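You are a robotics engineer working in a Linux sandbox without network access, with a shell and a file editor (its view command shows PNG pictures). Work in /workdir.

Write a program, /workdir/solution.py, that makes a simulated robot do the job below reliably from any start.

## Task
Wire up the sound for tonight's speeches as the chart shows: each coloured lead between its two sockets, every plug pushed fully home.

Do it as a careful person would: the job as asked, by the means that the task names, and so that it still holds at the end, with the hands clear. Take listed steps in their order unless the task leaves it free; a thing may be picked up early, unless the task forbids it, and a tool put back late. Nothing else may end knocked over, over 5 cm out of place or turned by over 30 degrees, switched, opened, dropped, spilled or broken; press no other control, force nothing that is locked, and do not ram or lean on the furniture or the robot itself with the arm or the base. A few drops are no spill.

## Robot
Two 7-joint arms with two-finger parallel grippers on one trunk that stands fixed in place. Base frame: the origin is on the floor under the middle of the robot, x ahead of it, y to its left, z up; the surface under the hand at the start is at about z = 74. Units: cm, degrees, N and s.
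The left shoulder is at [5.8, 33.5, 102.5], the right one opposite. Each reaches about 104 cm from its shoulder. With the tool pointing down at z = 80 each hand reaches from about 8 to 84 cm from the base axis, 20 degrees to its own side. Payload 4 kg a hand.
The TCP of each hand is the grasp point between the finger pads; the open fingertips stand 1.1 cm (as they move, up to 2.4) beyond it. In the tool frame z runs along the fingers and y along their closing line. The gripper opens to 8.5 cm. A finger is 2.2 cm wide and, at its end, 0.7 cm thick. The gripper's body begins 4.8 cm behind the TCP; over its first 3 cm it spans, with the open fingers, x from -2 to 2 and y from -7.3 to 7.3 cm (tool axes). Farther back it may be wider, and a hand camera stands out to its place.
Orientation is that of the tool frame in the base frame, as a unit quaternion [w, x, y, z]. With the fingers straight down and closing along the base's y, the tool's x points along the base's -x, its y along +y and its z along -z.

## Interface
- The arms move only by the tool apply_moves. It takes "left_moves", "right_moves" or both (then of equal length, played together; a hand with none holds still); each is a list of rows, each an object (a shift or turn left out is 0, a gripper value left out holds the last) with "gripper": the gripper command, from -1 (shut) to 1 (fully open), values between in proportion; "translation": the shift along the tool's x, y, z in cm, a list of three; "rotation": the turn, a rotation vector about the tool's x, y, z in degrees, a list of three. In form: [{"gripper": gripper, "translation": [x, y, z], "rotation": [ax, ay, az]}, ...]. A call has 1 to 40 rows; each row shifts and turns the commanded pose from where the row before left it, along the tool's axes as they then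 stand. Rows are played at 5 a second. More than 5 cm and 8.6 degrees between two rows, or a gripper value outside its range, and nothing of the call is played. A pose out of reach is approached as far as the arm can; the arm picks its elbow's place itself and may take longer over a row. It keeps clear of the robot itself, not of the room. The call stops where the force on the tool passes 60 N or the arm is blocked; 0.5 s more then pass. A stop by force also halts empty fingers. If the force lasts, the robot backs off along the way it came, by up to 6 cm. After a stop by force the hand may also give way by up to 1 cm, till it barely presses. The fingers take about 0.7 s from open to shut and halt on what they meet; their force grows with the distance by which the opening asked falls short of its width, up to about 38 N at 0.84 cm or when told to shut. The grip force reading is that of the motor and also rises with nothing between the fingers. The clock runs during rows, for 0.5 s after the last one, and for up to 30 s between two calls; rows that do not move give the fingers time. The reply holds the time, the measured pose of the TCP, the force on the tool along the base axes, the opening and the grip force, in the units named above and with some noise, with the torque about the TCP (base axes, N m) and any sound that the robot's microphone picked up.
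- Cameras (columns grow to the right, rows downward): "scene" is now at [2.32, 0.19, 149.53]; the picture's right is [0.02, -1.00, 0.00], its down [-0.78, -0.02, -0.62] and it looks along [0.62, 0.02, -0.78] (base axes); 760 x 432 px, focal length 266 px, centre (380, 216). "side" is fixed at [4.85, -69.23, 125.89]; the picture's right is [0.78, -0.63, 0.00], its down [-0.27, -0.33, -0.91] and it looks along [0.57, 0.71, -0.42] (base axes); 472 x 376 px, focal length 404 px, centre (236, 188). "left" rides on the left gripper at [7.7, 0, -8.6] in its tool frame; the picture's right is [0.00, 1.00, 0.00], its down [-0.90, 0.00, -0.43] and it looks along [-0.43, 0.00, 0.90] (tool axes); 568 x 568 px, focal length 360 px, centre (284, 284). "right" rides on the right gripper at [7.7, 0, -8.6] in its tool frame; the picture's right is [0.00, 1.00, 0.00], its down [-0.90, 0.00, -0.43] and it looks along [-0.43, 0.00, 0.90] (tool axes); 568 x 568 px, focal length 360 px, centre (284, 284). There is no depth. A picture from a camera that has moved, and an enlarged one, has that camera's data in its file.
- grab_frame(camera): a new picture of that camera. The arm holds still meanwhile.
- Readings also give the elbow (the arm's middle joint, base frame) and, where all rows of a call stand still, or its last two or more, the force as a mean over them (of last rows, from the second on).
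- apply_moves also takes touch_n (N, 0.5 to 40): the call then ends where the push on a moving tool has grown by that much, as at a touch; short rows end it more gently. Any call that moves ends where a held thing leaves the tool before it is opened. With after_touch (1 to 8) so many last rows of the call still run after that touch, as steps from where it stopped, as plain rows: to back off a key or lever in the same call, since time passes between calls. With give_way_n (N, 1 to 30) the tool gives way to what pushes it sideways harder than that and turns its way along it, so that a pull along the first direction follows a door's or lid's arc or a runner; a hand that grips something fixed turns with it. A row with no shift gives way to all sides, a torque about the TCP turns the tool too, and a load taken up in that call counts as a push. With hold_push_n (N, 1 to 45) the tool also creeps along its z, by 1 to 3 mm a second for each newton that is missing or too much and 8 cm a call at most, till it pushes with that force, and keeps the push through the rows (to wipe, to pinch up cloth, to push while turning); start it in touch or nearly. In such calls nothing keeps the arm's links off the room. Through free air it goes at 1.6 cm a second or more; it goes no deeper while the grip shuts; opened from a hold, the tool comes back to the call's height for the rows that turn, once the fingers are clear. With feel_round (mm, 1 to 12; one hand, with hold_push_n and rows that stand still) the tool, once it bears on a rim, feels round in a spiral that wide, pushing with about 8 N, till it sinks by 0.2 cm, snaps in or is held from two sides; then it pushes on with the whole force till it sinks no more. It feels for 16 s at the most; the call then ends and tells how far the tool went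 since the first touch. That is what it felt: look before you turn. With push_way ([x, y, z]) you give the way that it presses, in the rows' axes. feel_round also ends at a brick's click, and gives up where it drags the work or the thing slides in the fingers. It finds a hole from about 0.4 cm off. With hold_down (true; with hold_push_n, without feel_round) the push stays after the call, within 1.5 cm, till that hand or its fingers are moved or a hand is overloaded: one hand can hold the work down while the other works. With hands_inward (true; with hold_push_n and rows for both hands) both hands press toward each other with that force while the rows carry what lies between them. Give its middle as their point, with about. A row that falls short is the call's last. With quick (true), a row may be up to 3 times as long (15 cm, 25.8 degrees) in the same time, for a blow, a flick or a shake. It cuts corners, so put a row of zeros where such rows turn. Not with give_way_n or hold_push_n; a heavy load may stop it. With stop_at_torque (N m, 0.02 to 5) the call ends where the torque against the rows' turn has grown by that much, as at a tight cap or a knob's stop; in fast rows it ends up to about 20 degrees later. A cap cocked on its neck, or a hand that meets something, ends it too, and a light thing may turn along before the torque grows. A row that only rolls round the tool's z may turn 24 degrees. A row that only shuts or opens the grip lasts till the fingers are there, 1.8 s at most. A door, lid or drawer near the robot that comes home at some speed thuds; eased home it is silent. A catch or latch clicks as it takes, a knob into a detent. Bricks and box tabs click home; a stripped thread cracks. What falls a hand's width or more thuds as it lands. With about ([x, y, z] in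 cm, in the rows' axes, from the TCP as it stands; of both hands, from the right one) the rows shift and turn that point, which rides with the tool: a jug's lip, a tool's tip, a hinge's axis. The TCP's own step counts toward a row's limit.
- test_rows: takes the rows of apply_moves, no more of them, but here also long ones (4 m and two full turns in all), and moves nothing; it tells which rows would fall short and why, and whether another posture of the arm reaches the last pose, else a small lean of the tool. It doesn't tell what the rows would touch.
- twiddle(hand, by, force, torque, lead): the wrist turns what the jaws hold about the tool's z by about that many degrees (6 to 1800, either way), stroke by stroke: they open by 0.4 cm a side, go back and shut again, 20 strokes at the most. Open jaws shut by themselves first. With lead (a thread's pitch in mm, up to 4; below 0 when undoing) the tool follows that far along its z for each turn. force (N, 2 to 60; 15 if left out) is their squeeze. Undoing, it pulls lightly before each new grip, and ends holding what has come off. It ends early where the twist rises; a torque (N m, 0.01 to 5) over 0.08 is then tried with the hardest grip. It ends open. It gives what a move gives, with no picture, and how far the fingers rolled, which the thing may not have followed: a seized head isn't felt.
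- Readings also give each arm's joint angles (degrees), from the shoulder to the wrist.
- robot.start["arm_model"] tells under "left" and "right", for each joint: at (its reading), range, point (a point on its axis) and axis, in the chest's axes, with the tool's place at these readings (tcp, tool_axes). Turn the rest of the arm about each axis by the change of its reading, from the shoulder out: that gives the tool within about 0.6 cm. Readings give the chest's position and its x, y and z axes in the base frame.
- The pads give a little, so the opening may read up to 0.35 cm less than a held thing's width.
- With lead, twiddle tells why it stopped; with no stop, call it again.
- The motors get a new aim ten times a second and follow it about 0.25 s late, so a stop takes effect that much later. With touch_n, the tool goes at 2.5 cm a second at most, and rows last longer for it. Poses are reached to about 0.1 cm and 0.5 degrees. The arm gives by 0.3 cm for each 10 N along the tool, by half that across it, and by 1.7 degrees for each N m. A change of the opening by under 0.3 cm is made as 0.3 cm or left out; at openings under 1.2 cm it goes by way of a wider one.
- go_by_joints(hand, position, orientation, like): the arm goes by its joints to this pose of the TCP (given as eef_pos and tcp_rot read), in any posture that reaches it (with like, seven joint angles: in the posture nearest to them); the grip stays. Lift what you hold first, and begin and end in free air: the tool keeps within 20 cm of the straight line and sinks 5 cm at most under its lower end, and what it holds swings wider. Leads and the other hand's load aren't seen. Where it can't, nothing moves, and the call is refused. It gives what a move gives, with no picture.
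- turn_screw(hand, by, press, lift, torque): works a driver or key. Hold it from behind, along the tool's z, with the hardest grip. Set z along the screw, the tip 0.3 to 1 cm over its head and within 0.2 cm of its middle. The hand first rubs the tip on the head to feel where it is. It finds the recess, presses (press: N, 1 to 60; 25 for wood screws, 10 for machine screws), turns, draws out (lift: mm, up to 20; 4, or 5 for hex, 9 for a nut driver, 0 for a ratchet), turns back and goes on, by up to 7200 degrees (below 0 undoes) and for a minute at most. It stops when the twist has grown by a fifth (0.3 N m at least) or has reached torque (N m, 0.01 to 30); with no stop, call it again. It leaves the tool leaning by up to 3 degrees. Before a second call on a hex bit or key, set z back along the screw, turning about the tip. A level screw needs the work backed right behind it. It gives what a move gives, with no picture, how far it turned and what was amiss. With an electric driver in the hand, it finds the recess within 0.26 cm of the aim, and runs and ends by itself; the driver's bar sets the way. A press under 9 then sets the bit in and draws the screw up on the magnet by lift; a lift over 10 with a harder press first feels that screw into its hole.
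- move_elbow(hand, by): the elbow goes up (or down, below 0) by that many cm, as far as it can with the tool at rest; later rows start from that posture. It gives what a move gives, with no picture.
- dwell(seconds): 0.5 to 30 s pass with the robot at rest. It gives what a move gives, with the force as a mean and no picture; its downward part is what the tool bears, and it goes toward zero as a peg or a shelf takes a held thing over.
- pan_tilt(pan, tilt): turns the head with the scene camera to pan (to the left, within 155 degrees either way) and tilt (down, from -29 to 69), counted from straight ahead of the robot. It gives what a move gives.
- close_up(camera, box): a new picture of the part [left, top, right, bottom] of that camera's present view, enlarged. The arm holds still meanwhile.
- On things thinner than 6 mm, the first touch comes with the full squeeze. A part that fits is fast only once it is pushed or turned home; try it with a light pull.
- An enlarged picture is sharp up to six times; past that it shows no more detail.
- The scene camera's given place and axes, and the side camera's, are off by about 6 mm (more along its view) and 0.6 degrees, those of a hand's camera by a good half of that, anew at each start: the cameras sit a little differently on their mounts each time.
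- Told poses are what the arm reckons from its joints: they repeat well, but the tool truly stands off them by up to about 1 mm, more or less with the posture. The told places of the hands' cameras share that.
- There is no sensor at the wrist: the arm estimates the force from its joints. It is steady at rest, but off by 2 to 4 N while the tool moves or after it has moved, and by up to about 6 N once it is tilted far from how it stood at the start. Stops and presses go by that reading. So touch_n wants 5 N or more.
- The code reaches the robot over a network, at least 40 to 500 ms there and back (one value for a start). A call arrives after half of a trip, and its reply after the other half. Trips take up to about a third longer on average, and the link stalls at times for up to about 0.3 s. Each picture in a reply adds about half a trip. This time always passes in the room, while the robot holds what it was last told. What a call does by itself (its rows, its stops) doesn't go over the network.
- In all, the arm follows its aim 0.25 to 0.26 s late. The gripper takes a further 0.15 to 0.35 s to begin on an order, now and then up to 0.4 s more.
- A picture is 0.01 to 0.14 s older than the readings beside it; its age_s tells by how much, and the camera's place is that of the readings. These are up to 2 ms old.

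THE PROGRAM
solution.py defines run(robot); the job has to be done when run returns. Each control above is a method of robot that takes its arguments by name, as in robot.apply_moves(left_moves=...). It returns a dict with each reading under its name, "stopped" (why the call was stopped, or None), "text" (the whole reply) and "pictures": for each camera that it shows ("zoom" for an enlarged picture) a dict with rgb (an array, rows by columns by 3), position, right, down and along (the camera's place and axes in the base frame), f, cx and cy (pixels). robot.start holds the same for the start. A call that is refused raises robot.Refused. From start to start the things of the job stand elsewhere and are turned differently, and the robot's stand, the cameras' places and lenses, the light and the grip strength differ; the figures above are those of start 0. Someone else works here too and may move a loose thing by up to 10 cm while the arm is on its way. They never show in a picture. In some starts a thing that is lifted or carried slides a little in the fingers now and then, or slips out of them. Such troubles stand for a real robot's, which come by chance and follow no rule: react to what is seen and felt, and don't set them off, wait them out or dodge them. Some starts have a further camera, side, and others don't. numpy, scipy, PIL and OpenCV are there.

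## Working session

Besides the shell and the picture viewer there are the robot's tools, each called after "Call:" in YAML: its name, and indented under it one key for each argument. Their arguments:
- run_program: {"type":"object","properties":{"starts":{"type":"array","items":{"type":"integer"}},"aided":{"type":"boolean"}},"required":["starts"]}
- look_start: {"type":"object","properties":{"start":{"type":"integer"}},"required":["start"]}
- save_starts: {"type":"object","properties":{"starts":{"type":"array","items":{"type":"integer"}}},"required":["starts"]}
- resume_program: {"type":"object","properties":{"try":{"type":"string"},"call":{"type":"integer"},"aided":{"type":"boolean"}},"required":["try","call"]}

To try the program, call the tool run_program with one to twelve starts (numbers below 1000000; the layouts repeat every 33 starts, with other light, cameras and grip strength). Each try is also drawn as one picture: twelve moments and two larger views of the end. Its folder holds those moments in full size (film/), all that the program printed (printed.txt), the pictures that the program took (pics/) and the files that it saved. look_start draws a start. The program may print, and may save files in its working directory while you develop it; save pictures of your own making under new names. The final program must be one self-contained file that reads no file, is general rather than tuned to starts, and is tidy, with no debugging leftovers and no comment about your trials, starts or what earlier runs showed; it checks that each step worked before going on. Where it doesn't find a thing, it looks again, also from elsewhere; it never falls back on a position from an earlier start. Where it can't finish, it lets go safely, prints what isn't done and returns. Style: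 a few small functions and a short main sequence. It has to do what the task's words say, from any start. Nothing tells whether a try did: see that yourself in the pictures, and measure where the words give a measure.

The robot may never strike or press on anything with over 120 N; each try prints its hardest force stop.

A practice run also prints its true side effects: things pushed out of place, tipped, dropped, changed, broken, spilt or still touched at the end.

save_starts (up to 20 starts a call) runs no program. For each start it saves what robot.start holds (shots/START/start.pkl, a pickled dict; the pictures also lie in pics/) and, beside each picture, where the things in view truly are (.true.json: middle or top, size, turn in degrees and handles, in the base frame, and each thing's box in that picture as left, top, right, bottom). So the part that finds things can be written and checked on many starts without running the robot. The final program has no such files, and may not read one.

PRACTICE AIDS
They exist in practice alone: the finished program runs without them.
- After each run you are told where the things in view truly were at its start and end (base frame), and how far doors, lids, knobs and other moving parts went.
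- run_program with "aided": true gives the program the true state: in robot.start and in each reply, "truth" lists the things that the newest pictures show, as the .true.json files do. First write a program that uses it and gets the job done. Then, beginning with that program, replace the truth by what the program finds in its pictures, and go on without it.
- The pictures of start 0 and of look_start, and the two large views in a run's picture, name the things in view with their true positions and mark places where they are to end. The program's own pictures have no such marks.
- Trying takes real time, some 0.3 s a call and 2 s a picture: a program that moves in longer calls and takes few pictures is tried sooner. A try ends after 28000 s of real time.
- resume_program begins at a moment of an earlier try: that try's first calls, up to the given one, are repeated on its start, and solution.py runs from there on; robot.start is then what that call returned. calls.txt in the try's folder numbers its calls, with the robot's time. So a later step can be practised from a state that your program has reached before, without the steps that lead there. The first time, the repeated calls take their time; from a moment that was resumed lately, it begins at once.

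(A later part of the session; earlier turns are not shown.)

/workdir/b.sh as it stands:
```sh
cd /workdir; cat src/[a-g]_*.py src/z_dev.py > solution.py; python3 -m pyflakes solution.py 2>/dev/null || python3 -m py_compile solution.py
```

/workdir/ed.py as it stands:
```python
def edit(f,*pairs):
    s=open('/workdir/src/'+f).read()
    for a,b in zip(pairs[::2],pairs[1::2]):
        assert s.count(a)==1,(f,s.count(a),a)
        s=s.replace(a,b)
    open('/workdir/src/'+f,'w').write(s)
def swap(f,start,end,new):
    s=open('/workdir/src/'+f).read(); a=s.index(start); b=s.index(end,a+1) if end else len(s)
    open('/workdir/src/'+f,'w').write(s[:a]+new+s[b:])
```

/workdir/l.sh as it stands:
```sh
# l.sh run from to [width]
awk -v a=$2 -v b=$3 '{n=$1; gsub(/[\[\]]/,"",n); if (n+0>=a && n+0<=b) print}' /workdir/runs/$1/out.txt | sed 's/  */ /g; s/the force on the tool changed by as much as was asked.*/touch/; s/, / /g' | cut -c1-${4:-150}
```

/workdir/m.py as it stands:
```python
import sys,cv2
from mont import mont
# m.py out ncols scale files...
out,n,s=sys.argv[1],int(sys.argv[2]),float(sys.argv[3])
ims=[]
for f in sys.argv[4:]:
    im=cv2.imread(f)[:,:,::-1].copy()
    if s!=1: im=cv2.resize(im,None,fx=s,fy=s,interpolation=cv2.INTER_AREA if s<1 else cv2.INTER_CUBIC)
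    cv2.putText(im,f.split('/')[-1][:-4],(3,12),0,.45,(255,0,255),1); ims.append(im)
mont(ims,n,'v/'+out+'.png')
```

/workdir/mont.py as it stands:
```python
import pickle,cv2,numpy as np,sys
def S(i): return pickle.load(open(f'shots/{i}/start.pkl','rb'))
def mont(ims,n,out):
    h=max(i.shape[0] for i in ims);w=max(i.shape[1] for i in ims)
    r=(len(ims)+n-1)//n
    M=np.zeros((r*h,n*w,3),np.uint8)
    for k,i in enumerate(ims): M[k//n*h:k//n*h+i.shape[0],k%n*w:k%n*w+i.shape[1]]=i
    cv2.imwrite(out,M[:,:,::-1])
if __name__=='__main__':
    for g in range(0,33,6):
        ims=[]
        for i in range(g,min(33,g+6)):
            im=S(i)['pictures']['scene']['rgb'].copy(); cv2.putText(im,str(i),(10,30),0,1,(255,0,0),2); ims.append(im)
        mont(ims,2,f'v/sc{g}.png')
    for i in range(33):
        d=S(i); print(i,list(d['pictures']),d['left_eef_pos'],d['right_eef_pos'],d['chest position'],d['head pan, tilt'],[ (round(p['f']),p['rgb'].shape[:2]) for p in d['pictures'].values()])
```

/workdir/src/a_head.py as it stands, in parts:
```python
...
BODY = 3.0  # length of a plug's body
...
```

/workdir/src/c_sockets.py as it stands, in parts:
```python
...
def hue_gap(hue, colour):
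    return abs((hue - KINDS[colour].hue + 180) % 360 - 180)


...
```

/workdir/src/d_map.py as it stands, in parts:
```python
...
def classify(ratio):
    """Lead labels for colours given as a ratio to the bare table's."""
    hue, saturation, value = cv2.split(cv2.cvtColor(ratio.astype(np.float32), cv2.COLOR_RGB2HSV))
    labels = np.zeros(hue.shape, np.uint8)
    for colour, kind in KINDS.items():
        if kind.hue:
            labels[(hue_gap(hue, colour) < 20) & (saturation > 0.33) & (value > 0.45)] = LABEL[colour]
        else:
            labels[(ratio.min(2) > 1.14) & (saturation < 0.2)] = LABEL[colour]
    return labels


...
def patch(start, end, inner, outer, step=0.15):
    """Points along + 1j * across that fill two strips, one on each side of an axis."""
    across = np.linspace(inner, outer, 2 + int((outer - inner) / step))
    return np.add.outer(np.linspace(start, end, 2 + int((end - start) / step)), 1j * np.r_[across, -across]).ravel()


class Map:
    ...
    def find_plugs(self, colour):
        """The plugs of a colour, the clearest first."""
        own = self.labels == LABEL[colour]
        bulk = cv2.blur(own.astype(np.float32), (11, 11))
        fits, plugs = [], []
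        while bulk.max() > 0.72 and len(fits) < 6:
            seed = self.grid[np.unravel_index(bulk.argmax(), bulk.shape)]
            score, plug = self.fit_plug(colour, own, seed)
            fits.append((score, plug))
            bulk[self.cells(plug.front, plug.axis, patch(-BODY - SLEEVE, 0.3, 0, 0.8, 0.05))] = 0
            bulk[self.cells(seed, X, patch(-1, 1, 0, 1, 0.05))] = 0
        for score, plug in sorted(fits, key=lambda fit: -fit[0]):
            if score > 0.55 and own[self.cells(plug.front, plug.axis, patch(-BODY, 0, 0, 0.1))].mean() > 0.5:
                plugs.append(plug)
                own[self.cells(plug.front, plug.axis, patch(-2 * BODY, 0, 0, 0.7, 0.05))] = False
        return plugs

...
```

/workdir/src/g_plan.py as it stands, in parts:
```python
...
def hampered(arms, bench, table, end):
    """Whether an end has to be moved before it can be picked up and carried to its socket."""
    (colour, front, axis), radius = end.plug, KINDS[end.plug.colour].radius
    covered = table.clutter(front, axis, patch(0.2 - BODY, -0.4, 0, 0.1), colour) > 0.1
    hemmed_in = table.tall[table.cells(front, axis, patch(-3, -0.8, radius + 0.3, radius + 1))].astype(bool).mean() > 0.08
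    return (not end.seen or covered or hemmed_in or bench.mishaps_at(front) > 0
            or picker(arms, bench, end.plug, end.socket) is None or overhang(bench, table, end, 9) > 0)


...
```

View /workdir/v/a.png

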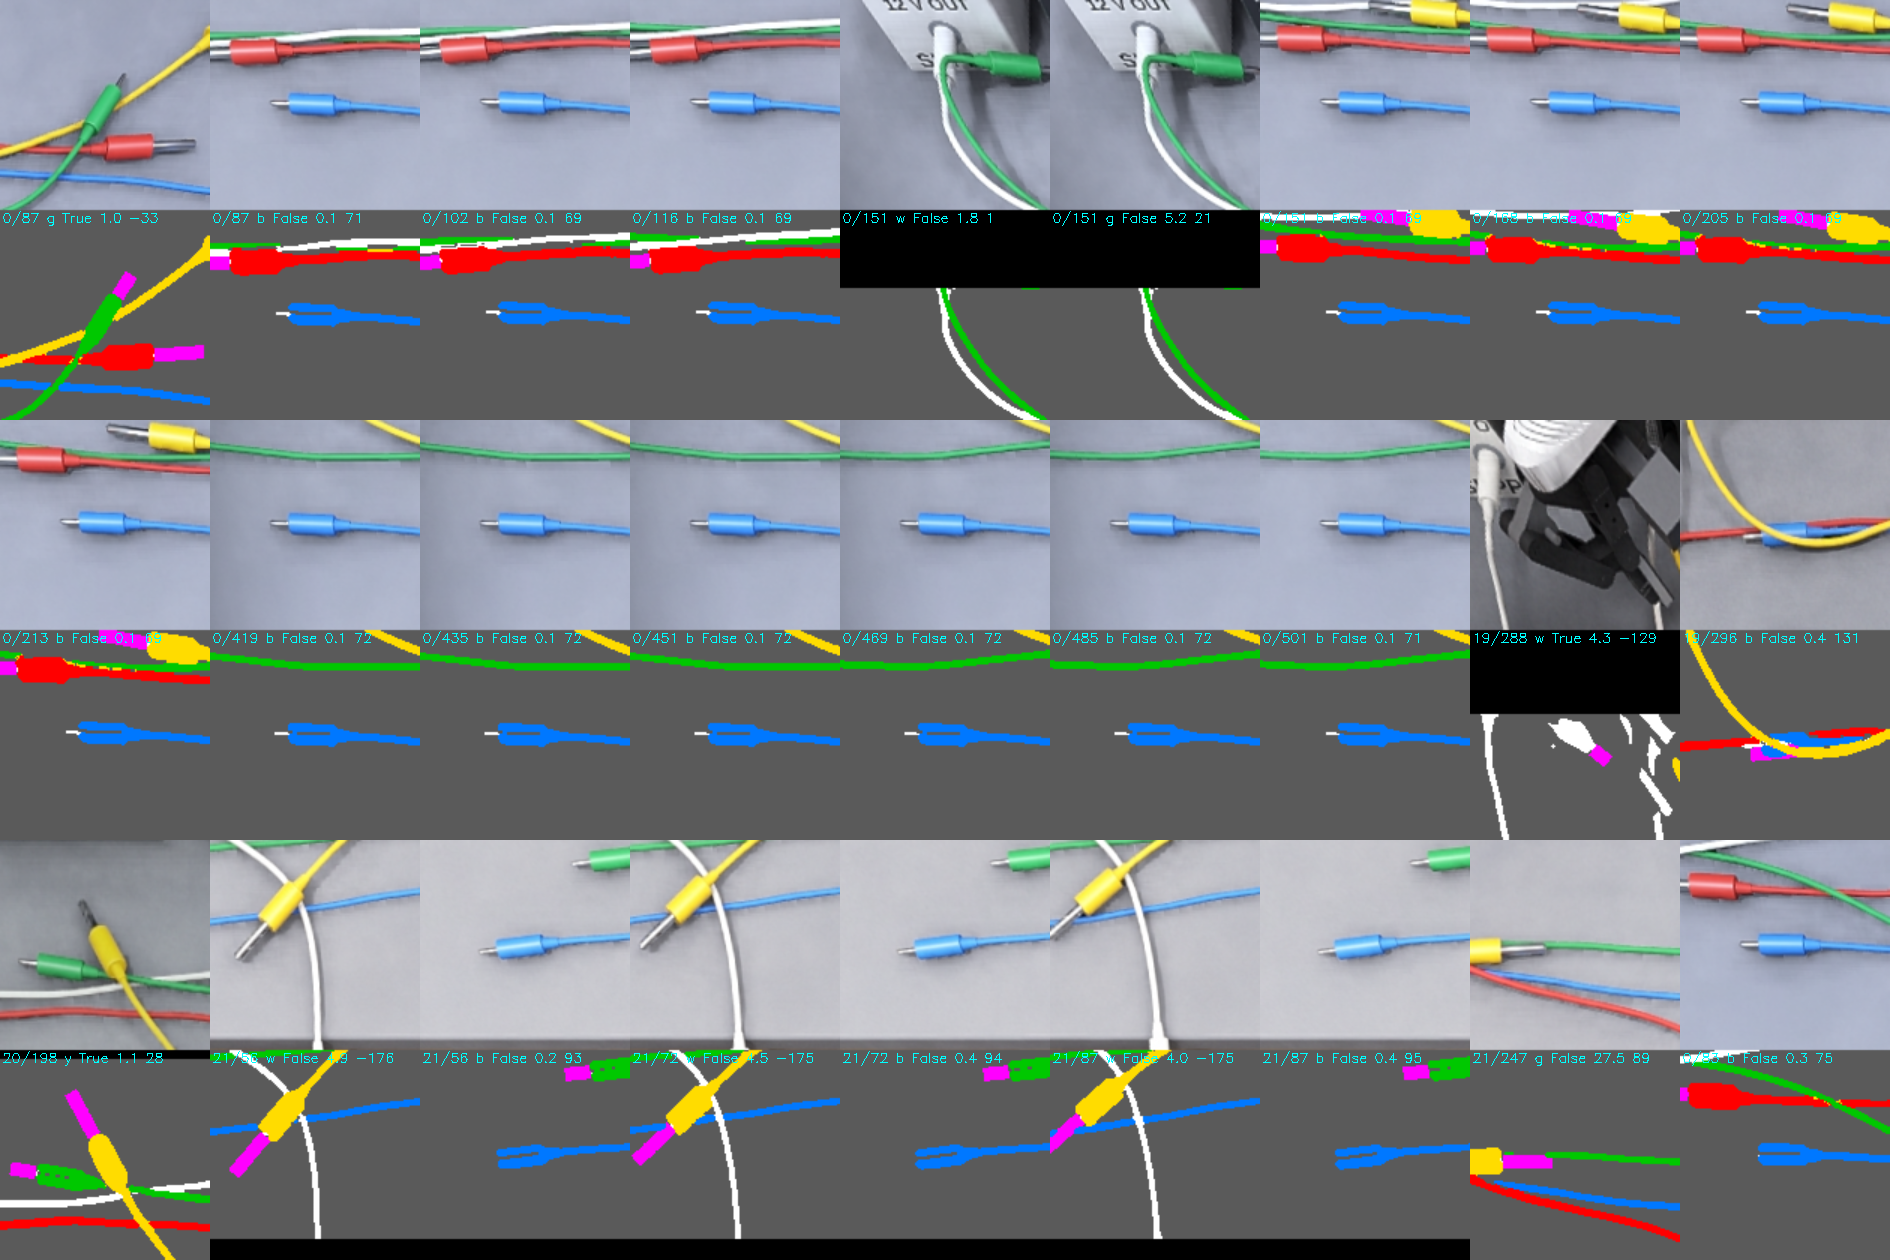

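```bash
cd /workdir && python3 - <<'E'
from ed import *
edit('d_map.py','''    labels = np.zeros(hue.shape, np.uint8)
''','''    vivid = (ndimage.grey_closing(saturation, 5) > 0.33) & (saturation > 0.15) & (value > 0.45)  # highlights included
    labels = np.zeros(hue.shape, np.uint8)
''','''(hue_gap(hue, colour) < 20) & (saturation > 0.33) & (value > 0.45)]''','''(hue_gap(hue, colour) < 22) & vivid]''',
'patch(-BODY, 0, 0, 0.1))].mean() > 0.5','patch(-BODY, 0, 0, 0.45))].mean() > 0.5')
E
python3 t11.py '01[58]*'
```

```text
1558 9
```

View /workdir/v/a.png

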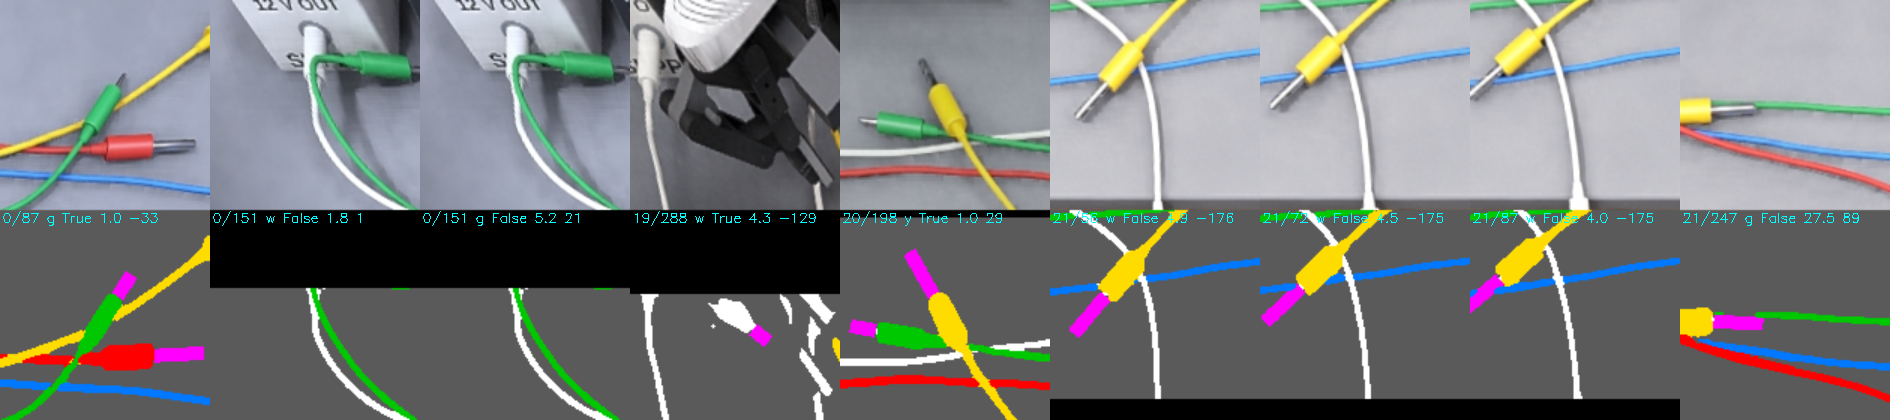

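```bash
cd /workdir && python3 m.py a 2 0.75 runs/015_start21/0247_top.jpg runs/018_start32/0114_top.jpg runs/018_start29/0455_top.jpg runs/018_start29/0476_top.jpg runs/018_start29/0495_top.jpg runs/018_start29/0098_top.jpg; sh l.sh 018_start32 115 123 150;  sh l.sh 018_start29 456 468 150
```

```text
 115 t215.7 l 14r [49.01 4.76 85.4] y89.8 t0.0 F [0.2 0.3 0.8] g 6.01 J 19 41 -24 88 -161 -55 -139 
 117 t219.0 l 2r [49.04 0.61 82.58] y88.5 t0.1 F [0.9 -0.4 -0.6] g 1.6 J 24 46 -23 84 -159 -54 -141 
 118 t221.6 l 5r touch_n=8 [48.99 0.63 78.34] y88.5 t0.1 F [0.2 0.2 0.2] g 1.6 J 25 50 -22 86 -158 -49 -142 
 119 t222.6 l 1r [49.01 0.65 78.28] y88.5 t0.1 F [0.0 0.0 -0.2] g 1.6 J 25 50 -22 86 -158 -49 -143 
 120 t223.6 l 1r [48.9 0.66 78.29] y88.5 t0.1 F [0.7 -0.2 -0.7] g 1.6 J 25 50 -22 86 -158 -49 -143 
 121 t226.3 l 9r touch_n=6 [48.94 0.55 76.71] y88.5 t0.1 F [0.5 0.4 2.5] g 1.64 J 25 51 -21 86 -157 -47 -143 STOP 9 (left hand): touch
[121] down 0.26
 122 t227.3 l 1r [48.93 0.56 76.73] y88.5 t0.1 F [0.7 0.1 1.7] g 1.6 J 25 51 -21 86 -157 -47 -143 
 123 t228.7 l 1r [48.93 0.57 76.73] y88.5 t0.1 F [0.8 0.4 1.0] g 0.0 J 25 51 -21 86 -157 -47 -143 
[123] SETBACK the fingers missed the yellow cord
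 456 t721.4 l 11r [60.99 21.32 85.46] y67.0 t0.3 F [-1.2 1.1 -0.8] g 6.01 J -5 49 -33 76 -152 -63 -99 
[457] pick [61.77 17.91 74.6 ] 67.0 0.17 0.17 [([62.0 17.9 74.6] -22.0 90) ([68.2 -29.8 77.2] -90.0 90)]
 458 t723.7 l 2r [61.51 17.25 82.47] y67.2 t8.2 F [-2.2 -0.2 -2.5] g 1.79 J 6 51 -27 76 -147 -61 -109 
 459 t725.9 l 5r touch_n=8 [61.57 17.3 78.27] y67.2 t8.2 F [-1.9 -1.4 0.8] g 1.79 J 7 55 -26 77 -145 -56 -111 
 460 t726.7 l 1r [61.48 17.21 78.29] y67.2 t8.2 F [-1.6 -0.5 0.2] g 1.79 J 7 54 -26 77 -145 -56 -111 
 461 t729.4 l 9r touch_n=6 [61.53 17.17 76.77] y67.2 t8.0 F [-2.7 -1.2 0.5] g 1.79 J 7 56 -25 77 -144 -55 -111 STOP 9 (left hand): touch
[461] down 0.19
 462 t730.1 l 1r [61.51 17.24 76.83] y67.2 t8.0 F [-2.4 -1.8 -0.6] g 1.79 J 7 56 -25 77 -144 -55 -111 
 463 t730.9 l 1r [61.51 17.23 76.94] y67.2 t8.0 F [-2.4 -1.7 -1.0] g 1.79 J 7 56 -25 77 -144 -55 -111 
 464 t732.1 l 1r [61.52 17.23 76.95] y67.2 t8.0 F [-2.4 -1.7 -0.9] g 1.2 J 7 56 -25 77 -144 -55 -111 
[464] relocate left [61.65 17.53 74.5 ] 2.12 [-9.9 -9.9 0. ] 9.06 [52.62 9.56 74.5 ]
 465 t735.6 l 2r touch_n=12 [58.58 11.26 79.4] y67.2 t8.2 F [0.2 0.6 -1.6] g 1.2 J 13 53 -26 78 -146 -58 -117 
 466 t738.5 l 3r touch_n=12 [55.13 9.41 79.45] y67.5 t8.7 F [2.5 0.3 -0.1] g 1.2 J 17 51 -25 83 -146 -56 -122 STOP 3 (left hand): touch
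[466] SETBACK the left arm was held up
 467 t739.2 l 1r touch_n=8 [55.14 9.42 79.43] y67.2 t8.2 F [0.1 0.3 0.1] g 1.2 J 16 51 -26 83 -146 -56 -122 
 468 t741.7 l 8r touch_n=6 [55.46 9.35 76.99] y67.4 t8.4 F [1.9 -0.3 0.2] g 1.2 J 17 53 -24 83 -144 -53 -123 STOP 8 (left hand): touch
```

View /workdir/v/a.png

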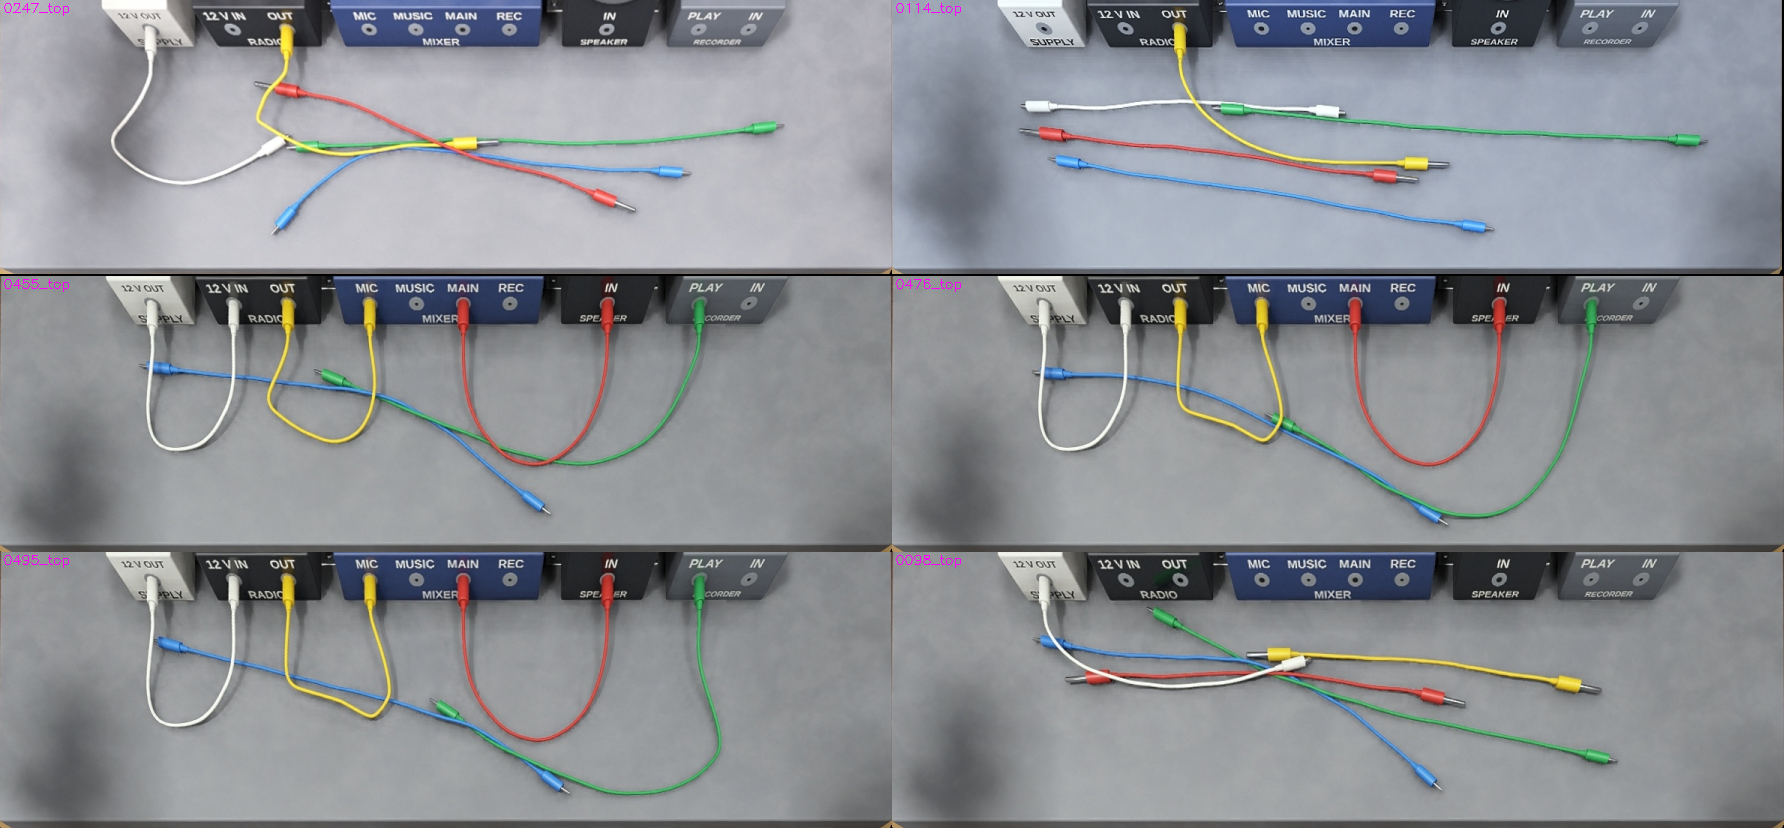

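```bash
cd /workdir && python3 - <<'E'
from ed import *
edit('g_plan.py','''patch(-3, -0.8, radius + 0.3, radius + 1))].astype(bool).mean() > 0.08''','''patch(-3, -0.8, radius + 0.3, radius + 0.9))].astype(bool).mean() > 0.12''')
E
sh b.sh; grep -h " held " runs/018*/out.txt | tr -d '[]' | awk '{if ($3>0.3||$3<-0.3||$6>3||$6<-3||$7<0.6) print}' | tr '\n' ';'; echo; grep -h "\] gap" runs/018*/out.txt | awk '{printf "%s/%s ",$3,$4}'; echo; grep -c sleeve runs/018*/out.txt; grep -h END runs/018*/out.txt
```

```text
   208 t405.6 l 3r feel_round=3 hold_push_n=10 61.97, 40.55, 79.25 y0.0 t6.5 F -1.7, -0.9, -1.1 g 1.21 J -37 60 -55 86 -124 -56 -32 STOP 3 (left hand): it sank and bears again, or is held from two sides; the commanded pose is now th the left tool went since the first touch: 0.37, 0.04, 0.14;509 held  0.16 -0.07  0.29 3.6 0.83;   515 t925.3 r 3r feel_round=3 hold_push_n=10 61.94, -5.43, 78.99 y0.0 t11.5 F -1.2, -0.2, 0.4 g 1.21 J 11 57 -36 78 -132 -51 -61 STOP 3 (right hand): it sank and bears again, or is held from two sides; the commanded pose is now t the right tool went since the first touch: 0.47, -0.04, 0.01;   338 t674.5 l 3r feel_round=3 hold_push_n=10 61.22, 5.47, 79.05 y-0.1 t8.0 F -0.6, 1.3, -0.5 g 1.4 J 8 59 -43 75 -130 -57 -60 STOP 3 (left hand): it sank and bears again, or is held from two sides; the commanded pose is now th the left tool went since the first touch: 0.65, 0.0, 0.03;   581 t1127.9 l 3r feel_round=3 hold_push_n=10 61.85, 11.37, 79.25 y0.8 t7.2 F -0.1, 3.4, 0.1 g 1.25 J 3 56 -40 79 -134 -54 -54 STOP 3 (left hand): it sank and bears again, or is held from two sides; the commanded pose is now th the left tool went since the first touch: 0.51, -0.05, -0.01;   387 t719.5 r 3r feel_round=3 hold_push_n=10 66.93, -31.21, 79.21 y0.1 t7.5 F -1.5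, 0.3, -1.2 g 1.2 J -20 59 -45 77 -131 -56 -34 STOP 3 (right hand): it sank and bears again, or is held from two sides; the commanded pose is now t the right tool went since the first touch: 0.16, 0.0, 0.05;   474 t876.6 r 3r feel_round=3 hold_push_n=10 66.94, -24.81, 79.29 y-0.2 t6.4 F -2.3, 0.2, -0.4 g 1.25 J -14 60 -46 74 -131 -58 -40 STOP 3 (right hand): it sank and bears again, or is held from two sides; the commanded pose is now t the right tool went since the first touch: 0.48, -0.01, 0.06;506 held  1.1   0.02 -0.03 -0.9 0.85;   292 t502.4 l 3r feel_round=3 hold_push_n=10 66.07, 12.55, 79.01 y0.2 t8.0 F 0.3, -1.0, -2.8 g 1.4 J -1 62 -47 71 -127 -60 -52 STOP 3 (left hand): it sank and bears again, or is held from two sides; the commanded pose is now th the left tool went since the first touch: 0.63, -0.01, 0.03;   348 t584.6 r 3r feel_round=3 hold_push_n=10 65.9, -18.01, 79.2 y0.4 t15.1 F -0.7, 0.0, -3.8 g 1.44 J -4 54 -37 85 -127 -44 -54 STOP 3 (right hand): it sank and bears again, or is held from two sides; the commanded pose is now t the right tool went since the first touch: 0.62, -0.06, 0.03;466 SETBACK the left arm was held up;295 held  0.1   0.01 -0.11 3.6 0.91;   398 t742.4 l 3r feel_round=3 hold_push_n=10 62.15, 29.98, 79.27 y-0.2 t7.0 F -0.6, 0.6, 0.3 g 1.21 J -24 57 -50 88 -126 -54 -42 STOP 3 (left hand): it sank and bears again, or is held from two sides; the commanded pose is now th the left tool went since the first touch: 0.35, 0.02, 0.08;
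1.15/0.97 -0.01/0.98 -0.04/0.98 -0.05/0.99 0.91/0.96 -0.01/0.98 0.94/0.95 0.0/0.98 -0.01/0.98 -0.03/0.96 -0.04/0.97 -0.08/0.96 -0.04/0.96 0.0/0.98 -0.01/0.98 0.0/0.98 -0.02/0.98 -0.02/0.96 0.01/0.98 -0.0/0.97 -0.02/0.98 -0.06/0.96 0.01/0.96 -0.03/0.98 -0.02/0.98 1.11/0.97 -0.01/0.98 1.04/0.97 -0.02/0.98 0.77/0.92 0.01/0.98 0.33/0.98 0.01/0.98 -0.03/0.97 -0.0/0.97 -0.02/0.96 -0.04/0.96 -0.01/0.98 -0.02/0.98 -0.01/0.98 -0.01/0.98 -0.04/0.96 -0.0/0.97 -0.0/0.97 0.0/0.98 -0.01/0.96 0.0/0.97 0.02/0.99 1.05/0.97 -0.02/0.98 -0.03/0.98 0.53/0.96 0.02/0.98 1.18/0.96 -0.01/0.98 0.42/0.97 -0.02/0.96 0.01/0.97 -0.06/0.96 -0.05/0.95 -0.03/0.98 1.18/0.98 -0.01/0.98 -0.02/0.98 -0.02/0.98 1.15/0.95 0.0/0.98 0.99/0.96 -0.0/0.98 -0.03/0.97 0.38/0.98 -0.01/0.96 -0.08/0.96 -0.07/0.96 -0.01/0.98 -0.04/0.98 -0.02/0.98 -0.01/0.98 -0.02/0.95 0.01/0.98 -0.01/0.97 -0.01/0.98 -0.01/0.96 0.0/0.97 0.0/0.98 -0.03/0.98 1.18/0.97 -0.01/0.98 1.14/0.97 0.0/0.98 1.05/0.96 -0.03/0.98 0.01/0.97 -0.07/0.96 -0.06/0.96 0.0/0.96 -0.03/0.97 -0.01/0.98 -0.03/0.99 -0.01/0.98 0.01/0.98 -0.04/0.96 0.02/0.98 -0.03/0.97 -0.02/0.98 -0.01/0.96 0.01/0.96 1.1/0.96 -0.01/0.98 -0.02/0.98 1.07/0.97 -0.01/0.98 1.14/0.95 -0.02/0.98 0.69/0.93 -0.01/0.98 -0.03/0.98 -0.02/0.96 -0.01/0.96 -0.03/0.95 -0.03/0.96 -0.02/0.98 -0.03/0.98 -0.01/0.98 -0.02/0.98 -0.04/0.96 0.01/0.98 -0.01/0.96 -0.0/0.98 -0.02/0.96 -0.01/0.97 
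runs/018_start0/out.txt:3
runs/018_start13/out.txt:4
runs/018_start14/out.txt:4
runs/018_start17/out.txt:4
runs/018_start29/out.txt:3
runs/018_start32/out.txt:4
[672] END real 1639
[515] END real 1123
[668] END real 1600
[561] END real 1374
[699] END real 1708
[586] END real 1396
```

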